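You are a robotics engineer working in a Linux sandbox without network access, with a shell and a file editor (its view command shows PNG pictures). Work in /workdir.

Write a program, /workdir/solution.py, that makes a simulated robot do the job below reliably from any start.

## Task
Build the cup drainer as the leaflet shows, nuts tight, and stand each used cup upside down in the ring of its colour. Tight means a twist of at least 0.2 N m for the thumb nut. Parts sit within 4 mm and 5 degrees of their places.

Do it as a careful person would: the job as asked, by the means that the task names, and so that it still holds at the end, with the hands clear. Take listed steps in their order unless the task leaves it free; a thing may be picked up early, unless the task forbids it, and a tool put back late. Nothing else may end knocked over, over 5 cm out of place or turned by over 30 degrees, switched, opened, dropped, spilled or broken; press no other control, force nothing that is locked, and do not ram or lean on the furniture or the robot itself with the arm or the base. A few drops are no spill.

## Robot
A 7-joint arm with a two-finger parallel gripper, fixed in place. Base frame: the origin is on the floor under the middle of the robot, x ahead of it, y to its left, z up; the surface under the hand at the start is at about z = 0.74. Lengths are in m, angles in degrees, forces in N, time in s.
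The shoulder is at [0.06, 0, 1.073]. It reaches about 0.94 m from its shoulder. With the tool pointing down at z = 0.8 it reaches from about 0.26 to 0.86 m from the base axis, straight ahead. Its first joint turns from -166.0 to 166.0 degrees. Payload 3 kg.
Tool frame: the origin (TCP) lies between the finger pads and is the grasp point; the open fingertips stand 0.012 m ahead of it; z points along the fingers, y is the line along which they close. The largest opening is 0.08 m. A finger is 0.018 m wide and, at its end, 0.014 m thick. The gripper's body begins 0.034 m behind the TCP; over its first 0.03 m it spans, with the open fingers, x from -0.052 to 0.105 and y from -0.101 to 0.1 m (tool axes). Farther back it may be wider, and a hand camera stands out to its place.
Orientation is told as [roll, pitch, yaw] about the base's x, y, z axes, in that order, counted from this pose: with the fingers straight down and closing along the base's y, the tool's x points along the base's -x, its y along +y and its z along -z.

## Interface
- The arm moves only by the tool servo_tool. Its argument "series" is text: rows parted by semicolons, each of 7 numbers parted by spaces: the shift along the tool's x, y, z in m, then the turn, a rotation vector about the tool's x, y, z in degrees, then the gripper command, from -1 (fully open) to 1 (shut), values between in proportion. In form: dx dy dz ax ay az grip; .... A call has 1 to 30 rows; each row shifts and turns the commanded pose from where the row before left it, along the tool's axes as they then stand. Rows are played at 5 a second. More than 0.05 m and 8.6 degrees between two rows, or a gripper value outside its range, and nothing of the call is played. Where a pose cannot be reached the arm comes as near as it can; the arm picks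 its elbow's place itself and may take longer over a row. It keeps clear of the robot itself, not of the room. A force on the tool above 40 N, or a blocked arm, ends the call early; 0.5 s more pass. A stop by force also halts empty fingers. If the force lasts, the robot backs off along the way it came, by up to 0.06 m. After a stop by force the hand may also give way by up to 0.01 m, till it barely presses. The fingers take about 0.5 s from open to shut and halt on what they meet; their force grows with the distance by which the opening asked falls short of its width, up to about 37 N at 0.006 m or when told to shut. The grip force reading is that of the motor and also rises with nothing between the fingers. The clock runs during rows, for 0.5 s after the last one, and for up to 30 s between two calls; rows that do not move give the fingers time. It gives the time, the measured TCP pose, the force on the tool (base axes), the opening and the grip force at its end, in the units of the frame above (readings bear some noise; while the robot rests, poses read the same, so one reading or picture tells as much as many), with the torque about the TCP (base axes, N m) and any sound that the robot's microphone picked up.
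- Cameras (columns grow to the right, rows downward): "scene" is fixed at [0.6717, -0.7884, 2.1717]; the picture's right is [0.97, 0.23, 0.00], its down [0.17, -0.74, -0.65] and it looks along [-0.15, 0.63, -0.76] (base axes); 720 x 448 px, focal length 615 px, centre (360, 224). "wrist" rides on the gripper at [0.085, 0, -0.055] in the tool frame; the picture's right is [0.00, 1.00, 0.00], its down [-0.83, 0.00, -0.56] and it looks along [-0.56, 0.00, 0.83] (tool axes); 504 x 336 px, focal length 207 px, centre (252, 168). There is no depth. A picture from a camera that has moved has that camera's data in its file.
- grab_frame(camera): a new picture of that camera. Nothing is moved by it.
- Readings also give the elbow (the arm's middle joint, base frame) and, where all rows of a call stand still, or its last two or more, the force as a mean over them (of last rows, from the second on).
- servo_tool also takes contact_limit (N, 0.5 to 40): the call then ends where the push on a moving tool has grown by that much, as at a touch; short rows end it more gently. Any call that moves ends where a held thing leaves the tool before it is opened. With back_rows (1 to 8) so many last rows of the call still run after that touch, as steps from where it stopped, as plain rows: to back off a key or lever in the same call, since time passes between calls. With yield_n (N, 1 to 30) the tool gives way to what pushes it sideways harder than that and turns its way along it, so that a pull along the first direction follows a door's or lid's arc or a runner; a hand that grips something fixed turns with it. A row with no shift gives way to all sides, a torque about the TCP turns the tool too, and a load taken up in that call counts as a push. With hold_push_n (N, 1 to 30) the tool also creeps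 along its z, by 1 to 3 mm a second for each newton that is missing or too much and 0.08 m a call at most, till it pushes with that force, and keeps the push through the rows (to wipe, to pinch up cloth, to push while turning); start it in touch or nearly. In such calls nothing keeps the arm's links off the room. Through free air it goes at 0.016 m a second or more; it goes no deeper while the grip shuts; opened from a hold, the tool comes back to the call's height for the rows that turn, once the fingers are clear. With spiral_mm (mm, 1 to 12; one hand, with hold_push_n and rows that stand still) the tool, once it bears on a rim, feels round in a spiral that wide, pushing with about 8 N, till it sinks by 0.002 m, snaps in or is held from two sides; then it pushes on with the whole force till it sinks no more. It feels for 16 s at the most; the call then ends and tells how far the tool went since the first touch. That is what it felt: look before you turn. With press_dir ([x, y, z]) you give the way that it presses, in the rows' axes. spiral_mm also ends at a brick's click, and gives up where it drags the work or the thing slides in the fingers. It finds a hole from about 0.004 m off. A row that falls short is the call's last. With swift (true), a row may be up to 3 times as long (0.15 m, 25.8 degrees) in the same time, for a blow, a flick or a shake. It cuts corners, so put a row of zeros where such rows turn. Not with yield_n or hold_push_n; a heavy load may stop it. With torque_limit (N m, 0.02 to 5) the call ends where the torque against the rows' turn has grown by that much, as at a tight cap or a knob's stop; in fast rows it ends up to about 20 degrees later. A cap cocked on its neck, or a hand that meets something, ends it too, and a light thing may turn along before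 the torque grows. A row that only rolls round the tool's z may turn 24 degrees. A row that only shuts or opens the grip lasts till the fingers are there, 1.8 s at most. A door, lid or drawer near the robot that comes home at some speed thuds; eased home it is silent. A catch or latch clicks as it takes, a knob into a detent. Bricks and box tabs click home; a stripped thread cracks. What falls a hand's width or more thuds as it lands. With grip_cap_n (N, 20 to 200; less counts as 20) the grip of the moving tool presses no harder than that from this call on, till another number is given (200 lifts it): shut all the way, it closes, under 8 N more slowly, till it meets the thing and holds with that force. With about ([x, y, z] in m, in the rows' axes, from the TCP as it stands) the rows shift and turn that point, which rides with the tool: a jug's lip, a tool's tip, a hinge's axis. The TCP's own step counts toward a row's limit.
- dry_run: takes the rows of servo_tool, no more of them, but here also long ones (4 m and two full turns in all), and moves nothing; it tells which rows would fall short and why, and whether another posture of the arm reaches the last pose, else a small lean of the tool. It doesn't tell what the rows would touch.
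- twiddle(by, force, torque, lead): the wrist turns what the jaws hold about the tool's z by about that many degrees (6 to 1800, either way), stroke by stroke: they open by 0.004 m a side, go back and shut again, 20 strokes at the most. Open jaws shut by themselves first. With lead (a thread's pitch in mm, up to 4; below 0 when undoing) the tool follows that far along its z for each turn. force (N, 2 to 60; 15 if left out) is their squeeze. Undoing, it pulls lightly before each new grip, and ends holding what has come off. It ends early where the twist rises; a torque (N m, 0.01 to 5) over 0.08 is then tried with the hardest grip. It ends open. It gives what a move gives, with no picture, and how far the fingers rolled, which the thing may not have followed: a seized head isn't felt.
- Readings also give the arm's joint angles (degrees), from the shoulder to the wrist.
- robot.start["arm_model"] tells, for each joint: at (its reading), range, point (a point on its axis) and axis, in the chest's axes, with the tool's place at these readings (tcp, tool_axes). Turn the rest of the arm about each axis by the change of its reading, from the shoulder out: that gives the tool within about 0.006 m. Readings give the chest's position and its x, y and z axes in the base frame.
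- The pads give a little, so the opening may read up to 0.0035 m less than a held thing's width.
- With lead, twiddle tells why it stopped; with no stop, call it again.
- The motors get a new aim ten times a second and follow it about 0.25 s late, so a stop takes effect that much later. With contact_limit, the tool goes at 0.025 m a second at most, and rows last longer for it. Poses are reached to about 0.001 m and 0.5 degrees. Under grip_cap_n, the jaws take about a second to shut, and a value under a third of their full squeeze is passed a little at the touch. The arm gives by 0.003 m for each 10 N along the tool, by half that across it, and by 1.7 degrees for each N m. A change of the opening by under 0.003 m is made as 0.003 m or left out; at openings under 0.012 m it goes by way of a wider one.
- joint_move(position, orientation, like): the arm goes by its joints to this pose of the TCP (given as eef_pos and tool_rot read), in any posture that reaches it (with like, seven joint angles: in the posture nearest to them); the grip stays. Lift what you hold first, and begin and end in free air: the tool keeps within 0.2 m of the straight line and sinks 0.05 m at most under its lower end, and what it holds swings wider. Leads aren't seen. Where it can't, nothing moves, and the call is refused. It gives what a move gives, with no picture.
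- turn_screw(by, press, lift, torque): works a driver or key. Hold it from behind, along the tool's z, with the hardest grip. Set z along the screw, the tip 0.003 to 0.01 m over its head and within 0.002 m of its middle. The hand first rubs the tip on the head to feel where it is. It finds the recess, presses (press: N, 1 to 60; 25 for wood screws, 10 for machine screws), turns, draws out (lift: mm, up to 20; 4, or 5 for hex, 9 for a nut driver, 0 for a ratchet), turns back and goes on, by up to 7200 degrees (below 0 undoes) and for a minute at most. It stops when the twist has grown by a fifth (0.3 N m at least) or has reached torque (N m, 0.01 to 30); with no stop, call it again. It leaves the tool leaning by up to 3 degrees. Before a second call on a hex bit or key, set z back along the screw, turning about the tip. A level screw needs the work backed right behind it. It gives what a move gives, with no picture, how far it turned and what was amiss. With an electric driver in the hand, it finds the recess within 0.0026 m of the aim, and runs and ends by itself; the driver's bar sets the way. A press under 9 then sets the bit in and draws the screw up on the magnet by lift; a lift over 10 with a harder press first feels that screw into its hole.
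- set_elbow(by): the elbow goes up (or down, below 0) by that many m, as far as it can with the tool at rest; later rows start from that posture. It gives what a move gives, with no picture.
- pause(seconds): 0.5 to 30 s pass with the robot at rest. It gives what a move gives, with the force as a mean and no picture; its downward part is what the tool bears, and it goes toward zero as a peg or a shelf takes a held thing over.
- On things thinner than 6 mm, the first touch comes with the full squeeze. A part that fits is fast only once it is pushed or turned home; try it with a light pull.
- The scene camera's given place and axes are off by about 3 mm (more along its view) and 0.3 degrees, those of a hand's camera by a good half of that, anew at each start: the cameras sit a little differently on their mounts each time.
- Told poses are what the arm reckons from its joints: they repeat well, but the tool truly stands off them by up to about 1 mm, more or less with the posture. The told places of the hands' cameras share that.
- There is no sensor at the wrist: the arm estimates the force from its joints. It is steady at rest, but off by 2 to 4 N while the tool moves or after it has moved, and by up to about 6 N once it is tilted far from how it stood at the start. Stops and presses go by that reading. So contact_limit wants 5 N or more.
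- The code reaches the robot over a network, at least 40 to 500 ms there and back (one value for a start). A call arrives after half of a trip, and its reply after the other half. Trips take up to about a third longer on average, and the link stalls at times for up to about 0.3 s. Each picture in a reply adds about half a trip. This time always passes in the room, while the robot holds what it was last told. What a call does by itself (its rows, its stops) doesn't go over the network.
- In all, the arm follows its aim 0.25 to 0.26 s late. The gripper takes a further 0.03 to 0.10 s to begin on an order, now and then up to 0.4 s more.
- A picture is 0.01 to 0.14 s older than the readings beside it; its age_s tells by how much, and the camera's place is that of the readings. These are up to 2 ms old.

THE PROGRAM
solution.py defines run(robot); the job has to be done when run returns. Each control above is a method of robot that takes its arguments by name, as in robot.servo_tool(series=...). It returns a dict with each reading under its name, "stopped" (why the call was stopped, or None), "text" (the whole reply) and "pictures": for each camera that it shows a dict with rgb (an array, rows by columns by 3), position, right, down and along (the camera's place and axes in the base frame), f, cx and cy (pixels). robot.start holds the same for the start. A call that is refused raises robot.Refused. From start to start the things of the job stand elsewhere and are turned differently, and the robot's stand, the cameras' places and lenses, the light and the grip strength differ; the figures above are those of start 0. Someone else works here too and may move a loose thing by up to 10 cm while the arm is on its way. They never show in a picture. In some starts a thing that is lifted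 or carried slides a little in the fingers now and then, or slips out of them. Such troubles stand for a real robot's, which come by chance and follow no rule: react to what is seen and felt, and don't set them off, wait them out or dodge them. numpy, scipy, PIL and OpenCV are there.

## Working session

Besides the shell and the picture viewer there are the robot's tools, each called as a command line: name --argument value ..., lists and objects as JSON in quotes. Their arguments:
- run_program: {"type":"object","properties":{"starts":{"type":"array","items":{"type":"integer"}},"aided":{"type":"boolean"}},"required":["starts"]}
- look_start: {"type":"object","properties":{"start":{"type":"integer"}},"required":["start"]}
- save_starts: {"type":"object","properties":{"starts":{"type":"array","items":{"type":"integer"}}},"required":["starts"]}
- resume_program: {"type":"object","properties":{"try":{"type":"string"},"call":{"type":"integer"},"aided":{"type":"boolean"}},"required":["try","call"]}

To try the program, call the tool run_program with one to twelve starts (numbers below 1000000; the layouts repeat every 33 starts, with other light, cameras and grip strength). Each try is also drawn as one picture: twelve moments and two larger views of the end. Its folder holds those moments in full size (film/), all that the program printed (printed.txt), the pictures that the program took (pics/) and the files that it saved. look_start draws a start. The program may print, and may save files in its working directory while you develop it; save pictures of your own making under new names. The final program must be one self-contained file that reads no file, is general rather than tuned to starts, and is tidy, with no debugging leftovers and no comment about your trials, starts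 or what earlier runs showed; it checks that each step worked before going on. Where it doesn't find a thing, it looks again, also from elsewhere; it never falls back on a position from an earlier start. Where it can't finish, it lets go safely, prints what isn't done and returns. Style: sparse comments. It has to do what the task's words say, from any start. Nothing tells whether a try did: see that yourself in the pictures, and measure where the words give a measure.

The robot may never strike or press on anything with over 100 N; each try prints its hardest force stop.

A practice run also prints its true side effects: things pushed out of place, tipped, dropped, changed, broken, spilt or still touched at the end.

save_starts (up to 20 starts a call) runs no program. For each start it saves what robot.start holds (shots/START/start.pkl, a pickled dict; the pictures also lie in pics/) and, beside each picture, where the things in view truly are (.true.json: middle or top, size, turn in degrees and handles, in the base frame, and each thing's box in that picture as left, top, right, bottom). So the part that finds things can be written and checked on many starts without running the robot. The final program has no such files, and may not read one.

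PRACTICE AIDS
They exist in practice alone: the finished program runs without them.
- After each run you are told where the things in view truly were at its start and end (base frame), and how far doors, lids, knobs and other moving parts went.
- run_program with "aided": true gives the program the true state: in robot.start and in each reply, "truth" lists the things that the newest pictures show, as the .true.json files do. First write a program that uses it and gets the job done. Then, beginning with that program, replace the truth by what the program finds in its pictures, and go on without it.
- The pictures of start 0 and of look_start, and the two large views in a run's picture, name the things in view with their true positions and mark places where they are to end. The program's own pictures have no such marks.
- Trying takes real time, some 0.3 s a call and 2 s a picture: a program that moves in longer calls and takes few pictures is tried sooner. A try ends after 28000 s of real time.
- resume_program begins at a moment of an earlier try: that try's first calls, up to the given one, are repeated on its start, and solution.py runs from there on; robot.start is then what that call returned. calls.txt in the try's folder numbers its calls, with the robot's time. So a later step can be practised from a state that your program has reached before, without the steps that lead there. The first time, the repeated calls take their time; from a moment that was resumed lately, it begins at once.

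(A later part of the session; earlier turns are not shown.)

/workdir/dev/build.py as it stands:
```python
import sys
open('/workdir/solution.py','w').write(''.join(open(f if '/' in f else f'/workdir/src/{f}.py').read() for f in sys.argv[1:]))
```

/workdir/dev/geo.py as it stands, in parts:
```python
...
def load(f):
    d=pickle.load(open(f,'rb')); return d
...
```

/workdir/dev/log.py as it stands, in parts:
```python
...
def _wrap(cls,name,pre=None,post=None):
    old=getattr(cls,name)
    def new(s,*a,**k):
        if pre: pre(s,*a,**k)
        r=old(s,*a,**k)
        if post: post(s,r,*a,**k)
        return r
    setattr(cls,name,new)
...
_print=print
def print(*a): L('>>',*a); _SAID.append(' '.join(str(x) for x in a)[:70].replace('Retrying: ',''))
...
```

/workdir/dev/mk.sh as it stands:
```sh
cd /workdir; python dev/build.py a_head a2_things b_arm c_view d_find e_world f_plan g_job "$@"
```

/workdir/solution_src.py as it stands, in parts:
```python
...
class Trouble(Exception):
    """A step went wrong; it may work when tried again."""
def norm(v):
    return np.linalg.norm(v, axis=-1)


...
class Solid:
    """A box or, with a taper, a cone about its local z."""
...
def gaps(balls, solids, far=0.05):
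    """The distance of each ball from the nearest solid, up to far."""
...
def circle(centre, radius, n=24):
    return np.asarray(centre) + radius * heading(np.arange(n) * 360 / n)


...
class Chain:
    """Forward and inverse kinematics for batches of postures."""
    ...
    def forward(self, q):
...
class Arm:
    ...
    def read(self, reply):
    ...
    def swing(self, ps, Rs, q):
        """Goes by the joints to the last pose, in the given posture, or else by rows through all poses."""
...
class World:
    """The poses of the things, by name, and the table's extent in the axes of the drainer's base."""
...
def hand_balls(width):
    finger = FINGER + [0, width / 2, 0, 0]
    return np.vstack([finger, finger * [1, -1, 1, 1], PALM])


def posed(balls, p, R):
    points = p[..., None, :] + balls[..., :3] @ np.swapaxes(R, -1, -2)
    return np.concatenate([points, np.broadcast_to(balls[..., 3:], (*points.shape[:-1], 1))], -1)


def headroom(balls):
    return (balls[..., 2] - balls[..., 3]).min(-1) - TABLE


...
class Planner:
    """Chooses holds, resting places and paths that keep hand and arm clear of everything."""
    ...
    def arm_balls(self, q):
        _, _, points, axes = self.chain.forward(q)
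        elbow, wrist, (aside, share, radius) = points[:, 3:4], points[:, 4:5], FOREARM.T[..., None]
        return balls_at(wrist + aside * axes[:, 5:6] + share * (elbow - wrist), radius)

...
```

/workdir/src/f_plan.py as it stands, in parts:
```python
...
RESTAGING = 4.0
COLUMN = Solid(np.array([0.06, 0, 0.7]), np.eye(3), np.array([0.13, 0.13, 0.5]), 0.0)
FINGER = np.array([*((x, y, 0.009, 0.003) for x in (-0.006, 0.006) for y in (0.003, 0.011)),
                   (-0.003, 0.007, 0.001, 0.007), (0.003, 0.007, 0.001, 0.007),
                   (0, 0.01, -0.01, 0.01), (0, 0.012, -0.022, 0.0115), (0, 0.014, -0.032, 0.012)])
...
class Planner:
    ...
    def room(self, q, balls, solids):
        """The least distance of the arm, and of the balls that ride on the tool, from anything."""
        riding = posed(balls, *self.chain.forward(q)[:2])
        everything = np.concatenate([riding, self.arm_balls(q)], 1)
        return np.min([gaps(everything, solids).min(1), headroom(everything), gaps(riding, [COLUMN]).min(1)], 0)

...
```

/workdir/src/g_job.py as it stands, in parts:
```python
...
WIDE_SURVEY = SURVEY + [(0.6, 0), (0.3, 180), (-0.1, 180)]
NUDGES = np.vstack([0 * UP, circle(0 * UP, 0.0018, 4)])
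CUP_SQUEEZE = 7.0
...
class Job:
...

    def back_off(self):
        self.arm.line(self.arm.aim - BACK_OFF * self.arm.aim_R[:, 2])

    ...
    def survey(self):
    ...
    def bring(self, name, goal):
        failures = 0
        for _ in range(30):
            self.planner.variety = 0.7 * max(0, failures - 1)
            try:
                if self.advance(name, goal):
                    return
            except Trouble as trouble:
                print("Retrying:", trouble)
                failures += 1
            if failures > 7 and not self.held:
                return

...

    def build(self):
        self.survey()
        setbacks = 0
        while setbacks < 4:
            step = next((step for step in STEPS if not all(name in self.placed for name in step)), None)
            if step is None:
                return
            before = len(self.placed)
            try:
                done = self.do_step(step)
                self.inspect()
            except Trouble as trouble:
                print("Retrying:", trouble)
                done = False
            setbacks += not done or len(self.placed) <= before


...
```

```bash
cd /workdir && python - <<'E'
import pickle,numpy as np,cv2
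d=pickle.load(open('shots/0/start.pkl','rb')); c=d['pictures']['scene']
a=cv2.cvtColor(np.array(c['rgb']),cv2.COLOR_RGB2BGR); a=cv2.resize((255*(a[:200,:260]/255.)**0.6).astype(np.uint8),None,fx=3,fy=3,interpolation=cv2.INTER_CUBIC)
for z in np.arange(1.2,1.75,0.05):
  for dx in (0,0.1):
    q=np.array([-0.17+dx,0.175,z])-c['position']; w=q@c['along']; u=c['cx']+c['f']*(q@c['right'])/w; v=c['cy']+c['f']*(q@c['down'])/w
    cv2.circle(a,(int(3*u),int(3*v)),3,(255,0,255),-1)
    if dx: cv2.putText(a,f'{z:.2f}',(int(3*u)+6,int(3*v)),0,0.4,(0,0,255),1)
cv2.imwrite('view/a.png',a)
E
```

```text
(no output)
```

View /workdir/view/a.png

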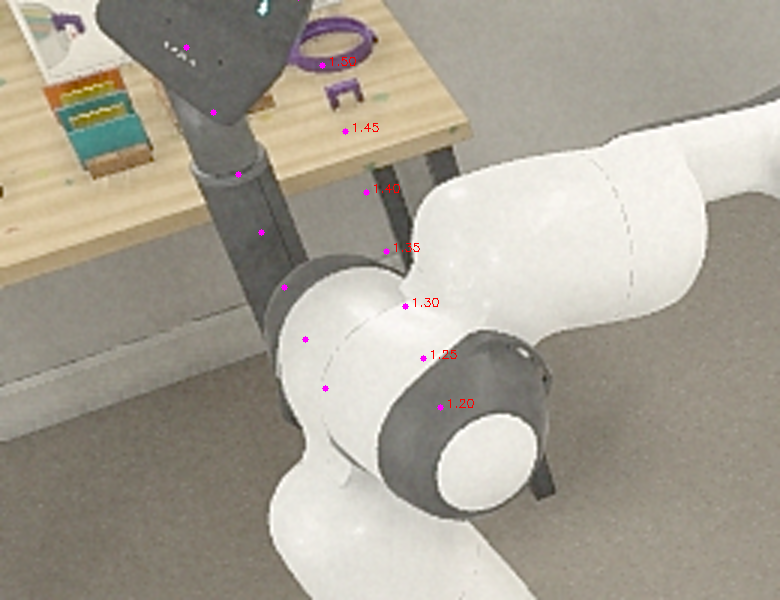

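```bash
cd /workdir && cat > dev/t26.py <<'E'
exec(open('/workdir/dev/lib.py').read())
MAST=[Solid(np.array([-0.175,0.175,z]),np.eye(3),np.array([r,r,h]),0.0) for z,r,h in ((1.1,0.03,0.4),(1.58,0.1,0.12))]
d=pickle.load(open(f'shots/14/start.pkl','rb')); ch=Chain(d); P=Planner(ch,World()); q0=np.array(d['joint angles'])
def g(q): return gaps(np.concatenate([P.arm_balls(q),posed(hand_balls(0.08),*ch.forward(q)[:2])],1),MAST,0.3).min(1)
def show(*qs):
    for a,b in zip(qs,qs[1:]):
        Q=np.linspace(a,b,12); F=ch.forward(Q); print(np.round(b),(g(Q)*1e3).round().astype(int),F[0][-1].round(2),F[2][-1,3].round(2),'dev',norm(F[0]-np.linspace(F[0][0],F[0][-1],12)).max().round(2))
    print()
for d1,q2,q4 in ((25,-50,80),(25,-60,90),(20,-45,70),(30,-35,60),(25,-70,100)):
    a=q0.copy(); a[0]+=d1; b=a.copy(); b[1]=q2; b[3]=q4; c=b.copy(); c[[0,2,4]]=30,0,0; e=np.array([30,-20,0,125,0,75,q0[6]])
    show(q0,a,b,c,e)
E
python dev/t26.py
```

```text
[ 88. -35.  47. 128.  25.  79.  99.] [-42 -34 -27 -19 -10 -13 -18 -21 -21 -18 -14  -7] [-0.3   0.24  1.16] [-0.01 -0.13  1.36] dev 0.01
[ 88. -50.  47.  80.  25.  79.  99.] [ -7  -7 -19 -35 -19   3  27  53  81 102 127 153] [-0.43 -0.    1.55] [-0.01 -0.2   1.32] dev 0.07
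[ 30. -50.   0.  80.   0.  79.  99.] [153  87  21 -45 -73 -92 -60 -21 -22  -8  17  42] [0.19 0.08 1.73] [-0.1  -0.09  1.34] dev 0.2
[ 30. -20.   0. 125.   0.  75.  99.] [ 42  54  72  86 102 104 101 100 100 102 104 107] [0.45 0.22 1.17] [ 0.03 -0.02  1.4 ] dev 0.1

[ 88. -35.  47. 128.  25.  79.  99.] [-42 -34 -27 -19 -10 -13 -18 -21 -21 -18 -14  -7] [-0.3   0.24  1.16] [-0.01 -0.13  1.36] dev 0.01
[ 88. -60.  47.  90.  25.  79.  99.] [ -7  -8 -12 -27 -13  11  39  61  81 105 132 163] [-0.43 -0.01  1.49] [-0.01 -0.24  1.28] dev 0.06
[ 30. -60.   0.  90.   0.  79.  99.] [ 163  100   38  -23  -75 -102  -67  -42  -26    0   16   39] [0.16 0.06 1.69] [-0.14 -0.12  1.3 ] dev 0.19
[ 30. -20.   0. 125.   0.  75.  99.] [ 39  43  57  72  88 102 106 102 100 101 103 107] [0.45 0.22 1.17] [ 0.03 -0.02  1.4 ] dev 0.1

[ 83. -35.  47. 128.  25.  79.  99.] [-42 -36 -29 -24 -17 -10 -12 -16 -19 -21 -21 -19] [-0.28  0.28  1.16] [-0.02 -0.13  1.36] dev 0.01
[ 83. -45.  47.  70.  25.  79.  99.] [-19 -11 -28 -57 -40 -20   3  30  60  86 109 137] [-0.43  0.01  1.61] [-0.02 -0.17  1.34] dev 0.08
[ 30. -45.   0.  70.   0.  79.  99.] [137  73   9 -21 -70 -64 -46 -11  -9   5  24  42] [0.19 0.07 1.77] [-0.08 -0.08  1.35] dev 0.19
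[ 30. -20.   0. 125.   0.  75.  99.] [ 42  54  74  90 103 101 100 100 101 102 104 107] [0.45 0.22 1.17] [ 0.03 -0.02  1.4 ] dev 0.12

[ 93. -35.  47. 128.  25.  79.  99.] [-42 -32 -24 -14 -12 -18 -21 -20 -16  -8   1  12] [-0.32  0.21  1.16] [ 0.01 -0.14  1.36] dev 0.01
[ 93. -35.  47.  60.  25.  79.  99.] [ 12   4 -21 -14   1  17  35  55  77 102 124 144] [-0.41 -0.04  1.67] [ 0.01 -0.14  1.36] dev 0.09
[ 30. -35.   0.  60.   0.  79.  99.] [144  78  22 -25 -40 -28 -18   3   3  13  32  54] [0.23 0.1  1.8 ] [-0.04 -0.06  1.38] dev 0.22
[ 30. -20.   0. 125.   0.  75.  99.] [ 54  75  92 100 100 100 101 102 103 104 106 107] [0.45 0.22 1.17] [ 0.03 -0.02  1.4 ] dev 0.12

[ 88. -35.  47. 128.  25.  79.  99.] [-42 -34 -27 -19 -10 -13 -18 -21 -21 -18 -14  -7] [-0.3   0.24  1.16] [-0.01 -0.13  1.36] dev 0.01
[ 88. -70.  47. 100.  25.  79.  99.] [ -7  -9 -15 -18  -8  18  38  56  74  96 124 156] [-0.41 -0.    1.43] [-0.01 -0.28  1.23] dev 0.06
[ 30. -70.   0. 100.   0.  79.  99.] [156 100  43 -10 -56 -85 -77 -89 -59  -5  25  42] [0.13 0.04 1.65] [-0.17 -0.13  1.26] dev 0.17
[ 30. -20.   0. 125.   0.  75.  99.] [ 42  41  46  63  75  92 105 106 101 100 102 107] [0.45 0.22 1.17] [ 0.03 -0.02  1.4 ] dev 0.1
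```

```bash
cd /workdir && python - <<'E'
s=open('dev/t26.py').read()
s=s[:s.index('for d1,q2')]+'''
def detour(q,seed):
    rnd=np.random.default_rng(seed)
    home=np.array([45,-20,0,125,0,75,q[6]])
    mean,spread=np.linspace(q,home,5)[1:-1],np.array([40,30,40,30,30,20,0])*np.ones((3,1))
    for _ in range(12):
        vias=np.clip(mean+spread*rnd.standard_normal((150,3,7)),ch.low,ch.high)
        corners=np.concatenate([np.tile(q,(150,1,1)),vias,np.tile(home,(150,1,1))],1)
        Q=np.linspace(corners[:,:-1],corners[:,1:],10,axis=2).reshape(-1,7)
        balls=np.concatenate([P.arm_balls(Q),posed(hand_balls(0.08),*ch.forward(Q)[:2])],1)
        room=np.minimum(gaps(balls,MAST,0.05).min(1),headroom(balls)-0.25).reshape(150,-1)
        cost=((0.05-room)**2).sum(1)+1e-5*np.abs(np.diff(corners,axis=1)).sum((1,2))
        best=vias[np.argsort(cost)[:15]]; mean,spread=best.mean(0),best.std(0)*1.2
    return corners[np.argmin(cost)]
for seed in range(4):
    t=time.time(); c=detour(q0,seed); print(time.time()-t); show(*c)
'''
open('dev/t26.py','w').write(s)
E
python dev/t26.py
```

```text
0.5969572067260742
[-29. -18. -55. 118.  22.  74.  99.] [-42  -8  21  79  86  90  94  99 101 100  96  89] [ 0.16 -0.49  1.18] [-0.02 -0.03  1.39] dev 0.53
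[-23. -15. -38. 125.  18.  80.  99.] [ 89  91  94  96  99 101 104 106 109 111 113 115] [ 0.33 -0.36  1.13] [ 0.02 -0.04  1.39] dev 0.01
[ 49. -27. -32. 120. -14.  84.  99.] [115 117 119 121 124 128 133 138 144 151 159 167] [0.49 0.07 1.22] [ 0.04 -0.09  1.39] dev 0.06
[ 45. -20.   0. 125.   0.  75.  99.] [167 162 157 152 147 142 137 132 128 123 119 115] [0.38 0.32 1.17] [ 0.04 -0.02  1.4 ] dev 0.02

0.5909280776977539
[ -6. -19. -63. 128.  12.  81.  99.] [-42 -10  21  80 101 106 113 119 123 125 123 118] [ 0.26 -0.38  1.08] [-0.02 -0.07  1.38] dev 0.43
[ 21. -23. -24. 115.  23.  57.  99.] [118 121 124 126 127 129 129 129 129 128 127 125] [ 0.59 -0.    1.33] [ 0.02 -0.05  1.39] dev 0.09
[ 30. -11. -17. 116.   6.  77.  99.] [125 127 129 131 133 134 136 138 140 142 144 146] [0.54 0.13 1.17] [ 0.09 -0.01  1.4 ] dev 0.02
[ 45. -20.   0. 125.   0.  75.  99.] [146 142 138 135 132 129 126 123 121 118 116 115] [0.38 0.32 1.17] [ 0.04 -0.02  1.4 ] dev 0.02

0.6071398258209229
[-19. -16. -56. 124.  23.  81.  99.] [-42  -9  22  80  91  96 102 109 114 117 116 111] [ 0.25 -0.42  1.12] [-0.   -0.05  1.39] dev 0.46
[ -2. -22. -37. 102.  20.  90.  99.] [111 112 112 113 113 113 113 113 113 113 113 112] [ 0.43 -0.27  1.34] [ 0.   -0.05  1.39] dev 0.03
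[ 38. -28.  -8. 126.   0.  94.  99.] [112 114 115 116 116 117 117 118 118 119 120 121] [0.37 0.18 1.2 ] [ 0.01 -0.06  1.39] dev 0.08
[ 45. -20.   0. 125.   0.  75.  99.] [121 120 120 119 119 118 118 117 117 116 115 115] [0.38 0.32 1.17] [ 0.04 -0.02  1.4 ] dev 0.01

0.6171958446502686
[-14.  -4. -54. 118. -12.  70.  99.] [-42  -9  28  84  94 104 117 132 146 157 165 170] [ 0.22 -0.5   1.09] [ 0.07 -0.07  1.39] dev 0.52
[ -4. -27. -46. 117.   2.  79.  99.] [170 162 153 145 137 130 123 117 111 106 102  98] [ 0.34 -0.37  1.22] [-0.04 -0.05  1.38] dev 0.02
[ 16. -20. -18. 110.   2.  79.  99.] [ 98 102 105 108 110 113 115 116 118 119 120 120] [ 0.54 -0.02  1.29] [ 0.03 -0.03  1.4 ] dev 0.04
[ 45. -20.   0. 125.   0.  75.  99.] [120 120 120 120 120 119 119 118 117 117 116 115] [0.38 0.32 1.17] [ 0.04 -0.02  1.4 ] dev 0.04
```

```bash
cd /workdir && python - <<'E'
s=open('dev/t26.py').read()
s=s[:s.index('def detour')].replace('-0.175,0.175','-0.168,0.172')+'''
for dq in ([40,0,0,0],[0,0,40,0],[20,-15,20,0],[0,-15,30,-20]):
    show(q0,q0+np.r_[dq,0,0,0])
def detour(q,seed,n=200):
    rnd=np.random.default_rng(seed)
    home=np.array([45,-20,0,125,0,75,q[6]])
    mean,spread=np.linspace(q,home,4)[1:-1],np.array([60,40,60,50,30,20,0])*np.ones((2,1))
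    for _ in range(12):
        vias=np.clip(mean+spread*rnd.standard_normal((n,2,7)),ch.low,ch.high)
        corners=np.concatenate([np.tile(q,(n,1,1)),vias,np.tile(home,(n,1,1))],1)
        Q=np.linspace(corners[:,:-1],corners[:,1:],20,axis=2).reshape(-1,7)
        balls=np.concatenate([P.arm_balls(Q),posed(hand_balls(0.08),*ch.forward(Q)[:2])],1)
        room=np.minimum(gaps(balls,MAST,0.05).min(1),headroom(balls)-0.25).reshape(n,-1)
        cost=-room.min(1)+3e-5*np.abs(np.diff(corners,axis=1)).sum((1,2))
        best=vias[np.argsort(cost)[:15]]; mean,spread=best.mean(0),best.std(0)*1.2
    return corners[np.argmin(cost)]
for seed in range(4):
    t=time.time(); c=detour(q0+[20,-15,20,0,0,0,0],seed); print(time.time()-t); show(*c)
'''
open('dev/t26.py','w').write(s)
E
python dev/t26.py
```

```text
[103. -35.  47. 128.  25.  79.  99.] [-46 -32 -17  -7 -13 -13  -8   1  14  29  38  48] [-0.35  0.14  1.16] [ 0.03 -0.14  1.36] dev 0.03

[ 63. -35.  87. 128.  25.  79.  99.] [-46 -38 -26 -18 -12  -4   7  19  33  46  61  75] [-0.33  0.19  0.99] [-0.09 -0.12  1.33] dev 0.03

[ 83. -50.  67. 128.  25.  79.  99.] [-46 -29  -8  -5  -2   7  22  41  61  82 101 117] [-0.35  0.16  1.1 ] [-0.04 -0.21  1.3 ] dev 0.02

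[ 63. -50.  77. 108.  25.  79.  99.] [-46 -32 -13  -2  11  26  40  55  75  97 116 137] [-0.44  0.22  1.16] [-0.12 -0.17  1.29] dev 0.04

1.261981725692749
[ 74. -79.  40.  90.  24.  76.  99.] [117 121 107  99 100  99  93  94 106 125 150 180] [-0.4  -0.02  1.53] [-0.08 -0.27  1.2 ] dev 0.08
[ 72. -74.  -6.  93.  12.  79.  99.] [180 153 126 102  78  63  64  78 101 128 147 171] [ 0.08 -0.03  1.69] [-0.02 -0.27  1.24] dev 0.06
[ 45. -20.   0. 125.   0.  75.  99.] [171 119  95 105  87  80  87  95 109 123 113 108] [0.38 0.32 1.17] [ 0.04 -0.02  1.4 ] dev 0.15

1.1620121002197266
[ 85. -64.  35.  73.  18.  69.  99.] [117 118 103  98 105 107 112 120 133 153 181 216] [-0.35 -0.12  1.68] [-0.01 -0.25  1.27] dev 0.11
[ 76. -63.  -0.  81.  15.  75.  99.] [216 185 156 129 106  88  76  72  75  86 103 125] [0.02 0.01 1.76] [ 0.   -0.24  1.29] dev 0.04
[ 45. -20.   0. 125.   0.  75.  99.] [125  86  54  64  52  56  72  86 105 119 112 108] [0.38 0.32 1.17] [ 0.04 -0.02  1.4 ] dev 0.17

1.1838223934173584
[ 85. -64.  58.  76.  24.  75.  99.] [117 135 135 143 157 177 200 222 241 261 282 296] [-0.51 -0.16  1.47] [-0.03 -0.26  1.25] dev 0.08
[ 75. -63.  -1.  79.  21.  73.  99.] [296 284 252 212 173 140 108  80  66  73  97 134] [ 0.   -0.02  1.78] [-0.   -0.24  1.29] dev 0.1
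[ 45. -20.   0. 125.   0.  75.  99.] [134 104  70  65  59  61  75  88 107 119 112 108] [0.38 0.32 1.17] [ 0.04 -0.02  1.4 ] dev 0.18

1.2903742790222168
[ 78. -70.  30.  85.  14.  73.  99.] [117 115  93  79  76  61  52  50  54  68  89 110] [-0.3  -0.02  1.65] [-0.04 -0.26  1.25] dev 0.1
[ 56. -69.   1.  79.   2.  73.  99.] [110  89  72  61  55  55  61  74  93 113 124 139] [ 0.   -0.06  1.77] [-0.09 -0.22  1.26] dev 0.05
[ 45. -20.   0. 125.   0.  75.  99.] [139  93  74  59  52  58  77  90 110 116 110 108] [0.38 0.32 1.17] [ 0.04 -0.02  1.4 ] dev 0.18
```

```bash
cd /workdir && python - <<'E'
s=open('src/f_plan.py').read()
s=s.replace("""COLUMN = Solid(np.array([0.06, 0, 0.7]), np.eye(3), np.array([0.13, 0.13, 0.5]), 0.0)
""","""COLUMN = Solid(np.array([0.06, 0, 0.7]), np.eye(3), np.array([0.13, 0.13, 0.5]), 0.0)
MAST = Solid(np.array([-0.17, 0.17, 1.2]), np.eye(3), np.array([0.03, 0.03, 0.5]), 0.0)
""")
s=s.replace("gaps(everything, solids).min(1), headroom(everything)","gaps(everything, solids + [MAST]).min(1), headroom(everything)")
open('src/f_plan.py','w').write(s)
s=open('src/g_job.py').read()
s=s.replace("""NUDGES =""","""ROUND_THE_MAST = np.array([(65, -50, 75, 110), (75, -70, 45, 85), (72, -70, -5, 88), (45, -50, -5, 105), (45, -20, 0, 125)])
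NUDGES =""")
s=s.replace("""    def back_off(self):""","""    def clear_mast(self):
        \"\"\"An arm that is hooked behind the robot's mast is stood up and brought round it.\"\"\"
        arm = self.arm
        if gaps(self.planner.arm_balls(arm.q[None]), [MAST]).min() > 0:
            return
        for posture in ROUND_THE_MAST:
            q = np.r_[posture, 0, 75, arm.q[6]]
            stopped = arm.swing(*arm.chain.forward(q[None])[:2], q)
            if stopped:
                raise Trouble(stopped)

    def back_off(self):""")
s=s.replace("""    def build(self):
        self.survey()""","""    def build(self):
        self.clear_mast()
        self.survey()""")
open('src/g_job.py','w').write(s)
E
cat > dev/x9.py <<'E'
_wrap(Arm,'swing',post=lambda s,r,ps,Rs,q: _print('swing',s.q.round(),s.p.round(2)))
def _exp(job):
    job.clear_mast()
Job.build=_exp
E
sh dev/mk.sh dev/log.py dev/x9.py
```

```text
(no output)
```

run_program --starts '[14]' --aided true

```text
start 14: the program ran to its end; ended at 11 s after 5 calls; force stops 0; side effects: none; picture: runs/034_start14/film.png
truly, at the start (base frame, m): catch beaker middle [0.359, 0.269, 0.775], turned -18.0 degrees; drain hopper middle [0.206, 0.468, 0.765], turned 127.0 degrees; spacer tube middle [0.431, 0.594, 0.777], turned 26.0 degrees; spacer tube middle [0.385, 0.452, 0.765], turned -126.0 degrees; used orange cup middle [0.075, 0.754, 0.78], turned 73.0 degrees; used teal cup middle [0.228, 0.791, 0.78], turned -125.0 degrees; used green cup middle [-0.007, 0.685, 0.78], turned 116.0 degrees; thumb nut middle [0.357, 0.679, 0.747], turned -131.0 degrees; thumb nut middle [0.282, 0.716, 0.747], turned -34.0 degrees
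truly, at the end (base frame, m): catch beaker middle [0.359, 0.269, 0.775], turned -18.0 degrees; drain hopper middle [0.206, 0.468, 0.765], turned 127.0 degrees; spacer tube middle [0.431, 0.594, 0.777], turned 26.0 degrees; spacer tube middle [0.385, 0.452, 0.765], turned -126.0 degrees; used orange cup middle [0.075, 0.754, 0.78], turned 73.0 degrees; used teal cup middle [0.228, 0.791, 0.78], turned -125.0 degrees; used green cup middle [-0.007, 0.685, 0.78], turned 116.0 degrees; thumb nut middle [0.357, 0.679, 0.747], turned -131.0 degrees; thumb nut middle [0.282, 0.716, 0.747], turned -34.0 degrees; red mailer left inner wall middle [0.454, 0.317, 0.741], turned to 0.0 degrees (shut 90.0, open 0.0); red mailer left wall top middle [0.477, 0.294, 0.741], turned to 0.0 degrees (shut 90.0, open 0.0); red mailer left outer wall middle [0.5, 0.271, 0.741], turned to -0.0 degrees (shut 90.0, open 0.0); red mailer left front ear middle [0.446, 0.205, 0.741], turned to -0.0 degrees (shut 90.0, open 0.0)
truly, parts that move: red mailer left inner wall turns from 90 (shut) to 0 (open) degrees: 0 at the start, 0 to 0 on the way, 0 at the end; red mailer left wall top turns from 90 (shut) to 0 (open) degrees: 0 at the start, 0 to 0 on the way, 0 at the end; red mailer left outer wall turns from 90 (shut) to 0 (open) degrees: -0 at the start, -0 to -0 on the way, -0 at the end; red mailer left front ear turns from 90 (shut) to 0 (open) degrees: -0 at the start, -0 to -0 on the way, -0 at the end
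swing [ 65. -51.  75. 110.   1.  75.  98.] [-0.39  0.27  1.21]
swing [ 76. -69.  46.  85.  -2.  75. 100.] [-0.38  0.01  1.57]
swing [ 70. -70.  -6.  88.   3.  75.  98.] [ 0.1  -0.03  1.72]
swing [ 42. -50.  -4. 105.   2.  75.  96.] [0.3  0.17 1.56]
swing [ 43. -20.   2. 125.   1.  75.  96.] [0.38 0.32 1.17]
Not done: beaker, first spacer, second spacer, hopper, first nut, seco x1
```

```bash
cd /workdir && python - <<'E'
s=open('src/g_job.py').read()
s=s.replace("""                failures += 1
            if failures > 7""","""                failures += 1 if name in self.world.things else 3
            if failures > 7""")
open('src/g_job.py','w').write(s)
E
sh dev/mk.sh dev/log.py
```

```text
(no output)
```

run_program --starts '[1,8,14,0,3,4,5,7]' --aided true

```text
start 1: the program ran to its end; ended at 1544 s after 964 calls; force stops 0; side effects: none; picture: runs/035_start1/film.png
truly, at the start (base frame, m): catch beaker middle [0.52, 0.509, 0.775], turned 60.0 degrees; drain hopper middle [0.266, 0.437, 0.765], turned -40.0 degrees; spacer tube middle [0.279, 0.301, 0.777], turned -94.0 degrees; spacer tube middle [0.65, 0.467, 0.777], turned -162.0 degrees; used orange cup middle [0.181, 0.72, 0.78], turned 83.0 degrees; used teal cup middle [0.341, 0.664, 0.78], turned -157.0 degrees; used green cup middle [0.086, 0.609, 0.78], turned 46.0 degrees; thumb nut middle [0.413, 0.618, 0.747], turned 30.0 degrees; thumb nut middle [0.612, 0.405, 0.747], turned -155.0 degrees; red mailer left front ear middle [0.517, 0.134, 0.741], turned to -0.0 degrees (shut 90.0, open 0.0); red mailer front wall middle [0.593, 0.056, 0.741], turned to 0.0 degrees (shut 90.0, open 0.0); red mailer left wall top middle [0.547, 0.223, 0.741], turned to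 0.0 degrees (shut 90.0, open 0.0); red mailer left inner wall middle [0.525, 0.246, 0.741], turned to 0.0 degrees (shut 90.0, open 0.0); red mailer left outer wall middle [0.571, 0.2, 0.741], turned to -0.0 degrees (shut 90.0, open 0.0); red mailer middle [0.654, 0.117, 0.741], turned -45.0 degrees; red mailer left back ear middle [0.636, 0.254, 0.741], turned to 0.0 degrees (shut 90.0, open 0.0)
truly, at the end (base frame, m): catch beaker middle [0.34, 0.537, 0.795], turned 86.0 degrees; drain hopper middle [0.34, 0.538, 0.86], turned -45.0 degrees; spacer tube middle [0.439, 0.438, 0.797], turned -89.0 degrees; spacer tube middle [0.24, 0.638, 0.797], turned -176.0 degrees; used orange cup middle [0.283, 0.597, 0.917], turned 108.0 degrees; used teal cup middle [0.34, 0.558, 0.904], turned 170.0 degrees; used green cup middle [0.398, 0.48, 0.917], turned -38.0 degrees; thumb nut middle [0.239, 0.638, 0.884], turned -43.0 degrees; thumb nut middle [0.44, 0.437, 0.884], turned 179.0 degrees; drainer leaflet middle [0.518, 0.778, 0.873], turned -37.0 degrees; peg board middle [0.523, 0.403, 0.753], turned -45.0 degrees
truly, parts that move: red mailer left front ear turns from 90 (shut) to 0 (open) degrees: -0 at the start, -0 to -0 on the way, 0 at the end; red mailer front wall turns from 90 (shut) to 0 (open) degrees: 0 at the start, 0 to 0 on the way, 0 at the end; red mailer left wall top turns from 90 (shut) to 0 (open) degrees: 0 at the start, 0 to 0 on the way, -0 at the end; red mailer left inner wall turns from 90 (shut) to 0 (open) degrees: 0 at the start, 0 to 0 on the way, -0 at the end; red mailer left outer wall turns from 90 (shut) to 0 (open) degrees: -0 at the start, -0 to -0 on the way, 0 at the end; red mailer left back ear turns from 90 (shut)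 to 0 (open) degrees: 0 at the start, -0.1 to 0 on the way, -0 at the end; red mailer left lid wing turns from 90 (shut) to 0 (open) degrees: 0 at the start, 0 to 0 on the way, -0 at the end; red mailer back wall turns from 90 (shut) to 0 (open) degrees: -0 at the start, -0 to -0 on the way, -0 at the end
the first nut lies differently x1 | the teal cup was not found x3 | the teal cup is out of the hand's reach x18 | Not done: teal cup x1

start 8: the program ran to its end; ended at 1082 s after 702 calls; force stops 0; side effects: none; picture: runs/035_start8/film.png
truly, at the start (base frame, m): catch beaker middle [0.542, 0.308, 0.775], turned 164.0 degrees; drain hopper middle [0.167, 0.349, 0.765], turned -38.0 degrees; spacer tube middle [0.278, 0.361, 0.777], turned 18.0 degrees; spacer tube middle [0.335, 0.105, 0.78], turned 17.0 degrees; used orange cup middle [0.169, 0.683, 0.78], turned 167.0 degrees; used teal cup middle [0.279, 0.615, 0.78], turned 127.0 degrees; used green cup middle [0.021, 0.524, 0.78], turned 40.0 degrees; thumb nut middle [0.463, 0.388, 0.757], turned 147.0 degrees; thumb nut middle [0.369, 0.477, 0.747], turned -82.0 degrees; peg board middle [0.441, 0.335, 0.753], turned -48.0 degrees; red mailer left lid wing middle [0.522, 0.234, 0.741], turned to 0.0 degrees (shut 90.0, open 0.0); drainer leaflet middle [0.494, 0.657, 0.873], turned -52.0 degrees
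truly, at the end (base frame, m): catch beaker middle [0.268, 0.467, 0.795], turned -101.0 degrees; drain hopper middle [0.269, 0.466, 0.86], turned -45.0 degrees; spacer tube middle [0.168, 0.567, 0.797], turned 43.0 degrees; spacer tube middle [0.369, 0.366, 0.797], turned 33.0 degrees; used orange cup middle [0.169, 0.683, 0.78], turned 167.0 degrees; used teal cup middle [0.623, 0.338, 0.78], turned -133.0 degrees; used green cup middle [0.021, 0.524, 0.78], turned 40.0 degrees; thumb nut middle [0.369, 0.366, 0.884], turned 43.0 degrees; thumb nut middle [0.269, 0.565, 0.747], turned -119.0 degrees; drainer leaflet middle [0.494, 0.657, 0.873], turned -52.0 degrees; peg board middle [0.441, 0.335, 0.753], turned -48.0 degrees
truly, parts that move: red mailer left lid wing turns from 90 (shut) to 0 (open) degrees: 0 at the start, 0 to 0 on the way, -0 at the end; red mailer left inner wall turns from 90 (shut) to 0 (open) degrees: -0 at the start, -0 to -0 on the way, 0 at the end; red mailer left back ear turns from 90 (shut) to 0 (open) degrees: 0 at the start, 0 to 0 on the way, -0 at the end; red mailer left wall top turns from 90 (shut) to 0 (open) degrees: -0 at the start, -0 to -0 on the way, 0 at the end; red mailer left outer wall turns from 90 (shut) to 0 (open) degrees: 0 at the start, 0 to 0 on the way, -0 at the end; red mailer lid turns from 90 (shut) to 0 (open) degrees: -0 at the start, -0 to -0 on the way, 0 at the end; red mailer back wall turns from 90 (shut) to 0 (open) degrees: -0 at the start, -0 to -0 on the way, -0 at the end; red mailer tuck flap turns from 90 (shut) to 0 (open) degrees: -0 at the start, -0 to -0 on the way, 0 at the end
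the first nut lies differently x2 | the held thing left the tool; the commanded pose is now the  x1 | the first nut is not in the fingers x1 | the first nut is out of the hand's reach x29 | Not done: first nut, orange cup, teal cup, green cup x1

start 14: the program ran to its end; ended at 1273 s after 692 calls; force stops 0; side effects: none; picture: runs/035_start14/film.png
truly, at the start (base frame, m): catch beaker middle [0.359, 0.269, 0.775], turned -18.0 degrees; drain hopper middle [0.206, 0.468, 0.765], turned 127.0 degrees; spacer tube middle [0.431, 0.594, 0.777], turned 26.0 degrees; spacer tube middle [0.385, 0.452, 0.765], turned -126.0 degrees; used orange cup middle [0.075, 0.754, 0.78], turned 73.0 degrees; used teal cup middle [0.228, 0.791, 0.78], turned -125.0 degrees; used green cup middle [-0.007, 0.685, 0.78], turned 116.0 degrees; thumb nut middle [0.357, 0.679, 0.747], turned -131.0 degrees; thumb nut middle [0.282, 0.716, 0.747], turned -34.0 degrees
truly, at the end (base frame, m): catch beaker middle [0.269, 0.608, 0.795], turned -33.0 degrees; drain hopper middle [0.269, 0.609, 0.86], turned -45.0 degrees; spacer tube middle [0.369, 0.508, 0.797], turned 41.0 degrees; spacer tube middle [0.168, 0.709, 0.797], turned 120.0 degrees; used orange cup middle [0.211, 0.666, 0.917], turned 117.0 degrees; used teal cup middle [0.269, 0.608, 0.917], turned 22.0 degrees; used green cup middle [0.327, 0.55, 0.917], turned 44.0 degrees; thumb nut middle [0.168, 0.709, 0.884], turned -138.0 degrees; thumb nut middle [0.369, 0.508, 0.884], turned -46.0 degrees; drainer leaflet middle [0.502, 0.742, 0.873], turned -43.0 degrees; peg board middle [0.456, 0.47, 0.753], turned -33.0 degrees
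truly, parts that move: red mailer left inner wall turns from 90 (shut) to 0 (open) degrees: 0 at the start, 0 to 0.1 on the way, 0 at the end; red mailer left wall top turns from 90 (shut) to 0 (open) degrees: 0 at the start, 0 to 0 on the way, -0 at the end; red mailer left outer wall turns from 90 (shut) to 0 (open) degrees: -0 at the start, -0 to -0 on the way, 0 at the end; red mailer left front ear turns from 90 (shut) to 0 (open) degrees: -0 at the start, -0 to -0 on the way, -0 at the end; red mailer left back ear turns from 90 (shut) to 0 (open) degrees: 0 at the start, -0.1 to 0 on the way, -0 at the end; red mailer back wall turns from 90 (shut) to 0 (open) degrees: -0 at the start, -0 to -0 on the way, -0 at the end; red mailer left lid wing turns from 90 (shut) to 0 (open) degrees: 0 at the start, -0.1 to 0 on the way, -0.1 at the end; red mailer lid turns from 90 (shut) to 0 (open) degrees: -0 at the start, -0 to -0 on the way, -0 at the end
The drainer is built and the cups stand in their rings. x1

start 0: the program ran to its end; ended at 1140 s after 683 calls; force stops 0; side effects: none; picture: runs/035_start0/film.png
truly, at the start (base frame, m): catch beaker middle [0.53, 0.139, 0.775], turned 65.0 degrees; drain hopper middle [0.381, 0.291, 0.765], turned -44.0 degrees; spacer tube middle [0.544, 0.026, 0.777], turned 55.0 degrees; spacer tube middle [0.71, 0.38, 0.777], turned 96.0 degrees; used orange cup middle [0.503, 0.571, 0.78], turned -19.0 degrees; used teal cup middle [0.315, 0.561, 0.78], turned -12.0 degrees; used green cup middle [0.229, 0.473, 0.78], turned -65.0 degrees; thumb nut middle [0.789, 0.294, 0.747], turned 24.0 degrees; thumb nut middle [0.69, 0.188, 0.747], turned -1.0 degrees
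truly, at the end (base frame, m): catch beaker middle [0.481, 0.396, 0.795], turned 11.0 degrees; drain hopper middle [0.481, 0.396, 0.86], turned -45.0 degrees; spacer tube middle [0.581, 0.296, 0.797], turned 130.0 degrees; spacer tube middle [0.38, 0.496, 0.797], turned 50.0 degrees; used orange cup middle [0.424, 0.456, 0.917], turned 49.0 degrees; used teal cup middle [0.481, 0.396, 0.917], turned -178.0 degrees; used green cup middle [0.539, 0.338, 0.917], turned -28.0 degrees; thumb nut middle [0.38, 0.496, 0.884], turned -140.0 degrees; thumb nut middle [0.581, 0.296, 0.884], turned -15.0 degrees; peg board middle [0.665, 0.262, 0.753], turned -45.0 degrees; drainer leaflet middle [0.683, 0.642, 0.873], turned -50.0 degrees
truly, parts that move: red mailer left inner wall turns from 90 (shut) to 0 (open) degrees: 0 at the start, 0 to 0.1 on the way, -0 at the end; red mailer left wall top turns from 90 (shut) to 0 (open) degrees: 0 at the start, -0.1 to 0 on the way, -0.1 at the end; red mailer left back ear turns from 90 (shut) to 0 (open) degrees: 0 at the start, 0 to 0 on the way, 0 at the end; red mailer left outer wall turns from 90 (shut) to 0 (open) degrees: -0 at the start, -0 to -0 on the way, 0 at the end; red mailer left lid wing turns from 90 (shut) to 0 (open) degrees: 0 at the start, 0 to 0 on the way, -0 at the end; red mailer left front ear turns from 90 (shut) to 0 (open) degrees: -0 at the start, -0 to -0 on the way, 0 at the end; red mailer back wall turns from 90 (shut) to 0 (open) degrees: -0 at the start, -0 to -0 on the way, -0 at the end; red mailer tuck flap turns from 90 (shut) to 0 (open) degrees: -0 at the start, -0 to -0 on the way, 0 at the end
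not where it was: first nut x1 | The drainer is built and the cups stand in their rings. x1

start 3: the program ran to its end; ended at 1175 s after 651 calls; force stops 0; side effects: none; picture: runs/035_start3/film.png
truly, at the start (base frame, m): catch beaker middle [0.632, 0.442, 0.775], turned -157.0 degrees; drain hopper middle [0.397, 0.304, 0.765], turned -44.0 degrees; spacer tube middle [0.532, 0.165, 0.777], turned -55.0 degrees; spacer tube middle [0.684, 0.186, 0.777], turned 48.0 degrees; used orange cup middle [0.308, 0.548, 0.78], turned -140.0 degrees; used teal cup middle [0.442, 0.617, 0.78], turned -94.0 degrees; used green cup middle [0.214, 0.458, 0.78], turned 122.0 degrees; thumb nut middle [0.639, 0.274, 0.757], turned 152.0 degrees; thumb nut middle [0.591, 0.135, 0.747], turned -44.0 degrees
truly, at the end (base frame, m): catch beaker middle [0.481, 0.396, 0.795], turned -131.0 degrees; drain hopper middle [0.482, 0.396, 0.86], turned -45.0 degrees; spacer tube middle [0.581, 0.296, 0.797], turned -67.0 degrees; spacer tube middle [0.381, 0.496, 0.797], turned 64.0 degrees; used orange cup middle [0.425, 0.455, 0.917], turned -134.0 degrees; used teal cup middle [0.483, 0.397, 0.917], turned -52.0 degrees; used green cup middle [0.54, 0.339, 0.917], turned -179.0 degrees; thumb nut middle [0.581, 0.296, 0.884], turned 113.0 degrees; thumb nut middle [0.38, 0.496, 0.884], turned -52.0 degrees; peg board middle [0.67, 0.278, 0.753], turned -38.0 degrees; drainer leaflet middle [0.701, 0.618, 0.873], turned -44.0 degrees
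truly, parts that move: red mailer left inner wall turns from 90 (shut) to 0 (open) degrees: 0 at the start, 0 to 0 on the way, -0 at the end; red mailer left wall top turns from 90 (shut) to 0 (open) degrees: 0 at the start, -0.1 to 0 on the way, -0.1 at the end; red mailer left outer wall turns from 90 (shut) to 0 (open) degrees: -0 at the start, -0 to 0.1 on the way, 0 at the end; red mailer left back ear turns from 90 (shut) to 0 (open) degrees: 0 at the start, -0.1 to 0 on the way, -0 at the end; red mailer left front ear turns from 90 (shut) to 0 (open) degrees: -0 at the start, -0 to -0 on the way, -0 at the end; red mailer left lid wing turns from 90 (shut) to 0 (open) degrees: 0 at the start, 0 to 0 on the way, -0 at the end; red mailer back wall turns from 90 (shut) to 0 (open) degrees: -0 at the start, -0 to -0 on the way, -0 at the end; red mailer lid turns from 90 (shut) to 0 (open) degrees: -0 at the start, -0 to -0 on the way, 0 at the end
not where it was: hopper x1 | the held thing left the tool; the commanded pose is now the  x1 | the orange cup is not in the fingers x1 | The drainer is built and the cups stand in their rings. x1

start 4: the program ran to its end; ended at 1266 s after 714 calls; force stops 0; side effects: none; picture: runs/035_start4/film.png
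truly, at the start (base frame, m): catch beaker middle [0.556, 0.102, 0.775], turned -2.0 degrees; drain hopper middle [0.385, 0.329, 0.765], turned -43.0 degrees; spacer tube middle [0.6, 0.366, 0.77], turned 40.0 degrees; spacer tube middle [0.64, 0.228, 0.777], turned 159.0 degrees; used orange cup middle [0.454, 0.623, 0.78], turned -62.0 degrees; used teal cup middle [0.357, 0.686, 0.78], turned -49.0 degrees; used green cup middle [0.22, 0.531, 0.78], turned -153.0 degrees; thumb nut middle [0.557, 0.531, 0.747], turned 175.0 degrees; thumb nut middle [0.616, 0.441, 0.747], turned -89.0 degrees
truly, at the end (base frame, m): catch beaker middle [0.482, 0.467, 0.795], turned -37.0 degrees; drain hopper middle [0.482, 0.467, 0.86], turned -45.0 degrees; spacer tube middle [0.581, 0.366, 0.797], turned 179.0 degrees; spacer tube middle [0.381, 0.567, 0.797], turned -125.0 degrees; used orange cup middle [0.426, 0.526, 0.917], turned 94.0 degrees; used teal cup middle [0.481, 0.465, 0.917], turned -159.0 degrees; used green cup middle [0.539, 0.408, 0.917], turned -169.0 degrees; thumb nut middle [0.581, 0.366, 0.884], turned -41.0 degrees; thumb nut middle [0.38, 0.567, 0.884], turned -130.0 degrees; drainer leaflet middle [0.65, 0.691, 0.873], turned -52.0 degrees; peg board middle [0.639, 0.329, 0.753], turned -43.0 degrees
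truly, parts that move: red mailer left inner wall turns from 90 (shut) to 0 (open) degrees: 0 at the start, 0 to 0.2 on the way, 0.1 at the end; red mailer left wall top turns from 90 (shut) to 0 (open) degrees: 0 at the start, -0.1 to 0.1 on the way, -0.1 at the end; red mailer left outer wall turns from 90 (shut) to 0 (open) degrees: -0 at the start, -0.1 to -0 on the way, 0 at the end; red mailer left back ear turns from 90 (shut) to 0 (open) degrees: 0 at the start, 0 to 0 on the way, 0 at the end; red mailer left front ear turns from 90 (shut) to 0 (open) degrees: -0 at the start, -0 to -0 on the way, 0 at the end; red mailer left lid wing turns from 90 (shut) to 0 (open) degrees: 0 at the start, 0 to 0 on the way, 0 at the end; red mailer back wall turns from 90 (shut) to 0 (open) degrees: -0 at the start, -0 to -0 on the way, -0 at the end; red mailer front wall turns from 90 (shut) to 0 (open) degrees: 0 at the start, 0 to 0 on the way, 0 at the end
the first nut lies differently x2 | The drainer is built and the cups stand in their rings. x1

start 5: the program ran to its end; ended at 1125 s after 659 calls; force stops 1, the hardest at 40 N; side effects: none; picture: runs/035_start5/film.png
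truly, at the start (base frame, m): catch beaker middle [0.82, 0.439, 0.775], turned 179.0 degrees; drain hopper middle [0.421, 0.468, 0.765], turned 138.0 degrees; spacer tube middle [0.49, 0.639, 0.777], turned 139.0 degrees; spacer tube middle [0.606, 0.586, 0.777], turned 103.0 degrees; used orange cup middle [0.306, 0.68, 0.78], turned 72.0 degrees; used teal cup middle [0.38, 0.762, 0.78], turned 75.0 degrees; used green cup middle [0.195, 0.597, 0.78], turned 37.0 degrees; thumb nut middle [0.256, 0.505, 0.747], turned -110.0 degrees; thumb nut middle [0.602, 0.353, 0.757], turned -90.0 degrees
truly, at the end (base frame, m): catch beaker middle [0.481, 0.537, 0.795], turned -6.0 degrees; drain hopper middle [0.48, 0.537, 0.86], turned -45.0 degrees; spacer tube middle [0.38, 0.638, 0.797], turned 101.0 degrees; spacer tube middle [0.581, 0.436, 0.797], turned 79.0 degrees; used orange cup middle [0.422, 0.595, 0.917], turned 67.0 degrees; used teal cup middle [0.481, 0.536, 0.917], turned 140.0 degrees; used green cup middle [0.539, 0.478, 0.917], turned 64.0 degrees; thumb nut middle [0.581, 0.437, 0.884], turned -97.0 degrees; thumb nut middle [0.38, 0.638, 0.884], turned -57.0 degrees; peg board middle [0.66, 0.408, 0.753], turned -48.0 degrees; drainer leaflet middle [0.706, 0.755, 0.873], turned -49.0 degrees
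truly, parts that move: red mailer left inner wall turns from 90 (shut) to 0 (open) degrees: 0 at the start, 0 to 0 on the way, -0 at the end; red mailer left wall top turns from 90 (shut) to 0 (open) degrees: 0 at the start, 0 to 0.1 on the way, -0 at the end; red mailer left outer wall turns from 90 (shut) to 0 (open) degrees: -0 at the start, -0 to -0 on the way, 0 at the end; red mailer left back ear turns from 90 (shut) to 0 (open) degrees: 0 at the start, 0 to 0 on the way, -0 at the end; red mailer left front ear turns from 90 (shut) to 0 (open) degrees: -0 at the start, -0 to -0 on the way, -0 at the end; red mailer left lid wing turns from 90 (shut) to 0 (open) degrees: 0 at the start, 0 to 0 on the way, 0 at the end; red mailer back wall turns from 90 (shut) to 0 (open) degrees: -0 at the start, -0.1 to -0 on the way, -0 at the end; red mailer tuck flap turns from 90 (shut) to 0 (open) degrees: -0 at the start, -0 to -0 on the way, -0 at the end
the first spacer is not in the fingers x2 | stopped in row 2: the held thing left the tool; the commande x1 | The drainer is built and the cups stand in their rings. x1

start 7: the program ran to its end; ended at 1138 s after 599 calls; force stops 0; side effects: none; picture: runs/035_start7/film.png
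truly, at the start (base frame, m): catch beaker middle [0.546, 0.038, 0.775], turned 99.0 degrees; drain hopper middle [0.385, 0.196, 0.765], turned -37.0 degrees; spacer tube middle [0.811, 0.226, 0.777], turned -165.0 degrees; spacer tube middle [0.76, 0.106, 0.777], turned 146.0 degrees; used orange cup middle [0.282, 0.457, 0.78], turned 76.0 degrees; used teal cup middle [0.495, 0.461, 0.78], turned 82.0 degrees; used green cup middle [0.391, 0.575, 0.78], turned 174.0 degrees; thumb nut middle [0.745, 0.197, 0.747], turned -162.0 degrees; thumb nut middle [0.582, 0.35, 0.747], turned 69.0 degrees
truly, at the end (base frame, m): catch beaker middle [0.48, 0.326, 0.795], turned -146.0 degrees; drain hopper middle [0.481, 0.325, 0.86], turned -45.0 degrees; spacer tube middle [0.38, 0.425, 0.797], turned -108.0 degrees; spacer tube middle [0.581, 0.225, 0.797], turned -179.0 degrees; used orange cup middle [0.423, 0.383, 0.917], turned -80.0 degrees; used teal cup middle [0.483, 0.325, 0.917], turned -94.0 degrees; used green cup middle [0.541, 0.268, 0.917], turned 156.0 degrees; thumb nut middle [0.38, 0.426, 0.884], turned -173.0 degrees; thumb nut middle [0.581, 0.225, 0.884], turned 39.0 degrees; drainer leaflet middle [0.687, 0.535, 0.873], turned -41.0 degrees; peg board middle [0.665, 0.191, 0.753], turned -45.0 degrees
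truly, parts that move: red mailer left inner wall turns from 90 (shut) to 0 (open) degrees: 0 at the start, 0 to 0 on the way, 0 at the end; red mailer left wall top turns from 90 (shut) to 0 (open) degrees: 0 at the start, 0 to 0 on the way, 0 at the end; red mailer left outer wall turns from 90 (shut) to 0 (open) degrees: -0 at the start, -0 to -0 on the way, -0 at the end; red mailer left back ear turns from 90 (shut) to 0 (open) degrees: 0 at the start, 0 to 0 on the way, -0 at the end; red mailer left front ear turns from 90 (shut) to 0 (open) degrees: -0 at the start, -0 to -0 on the way, 0 at the end; red mailer left lid wing turns from 90 (shut) to 0 (open) degrees: 0 at the start, 0 to 0 on the way, -0 at the end; red mailer front wall turns from 90 (shut) to 0 (open) degrees: 0 at the start, 0 to 0 on the way, 0 at the end; red mailer tuck flap turns from 90 (shut) to 0 (open) degrees: -0 at the start, -0 to -0 on the way, 0 at the end
not where it was: second nut x1 | The drainer is built and the cups stand in their rings. x1
```

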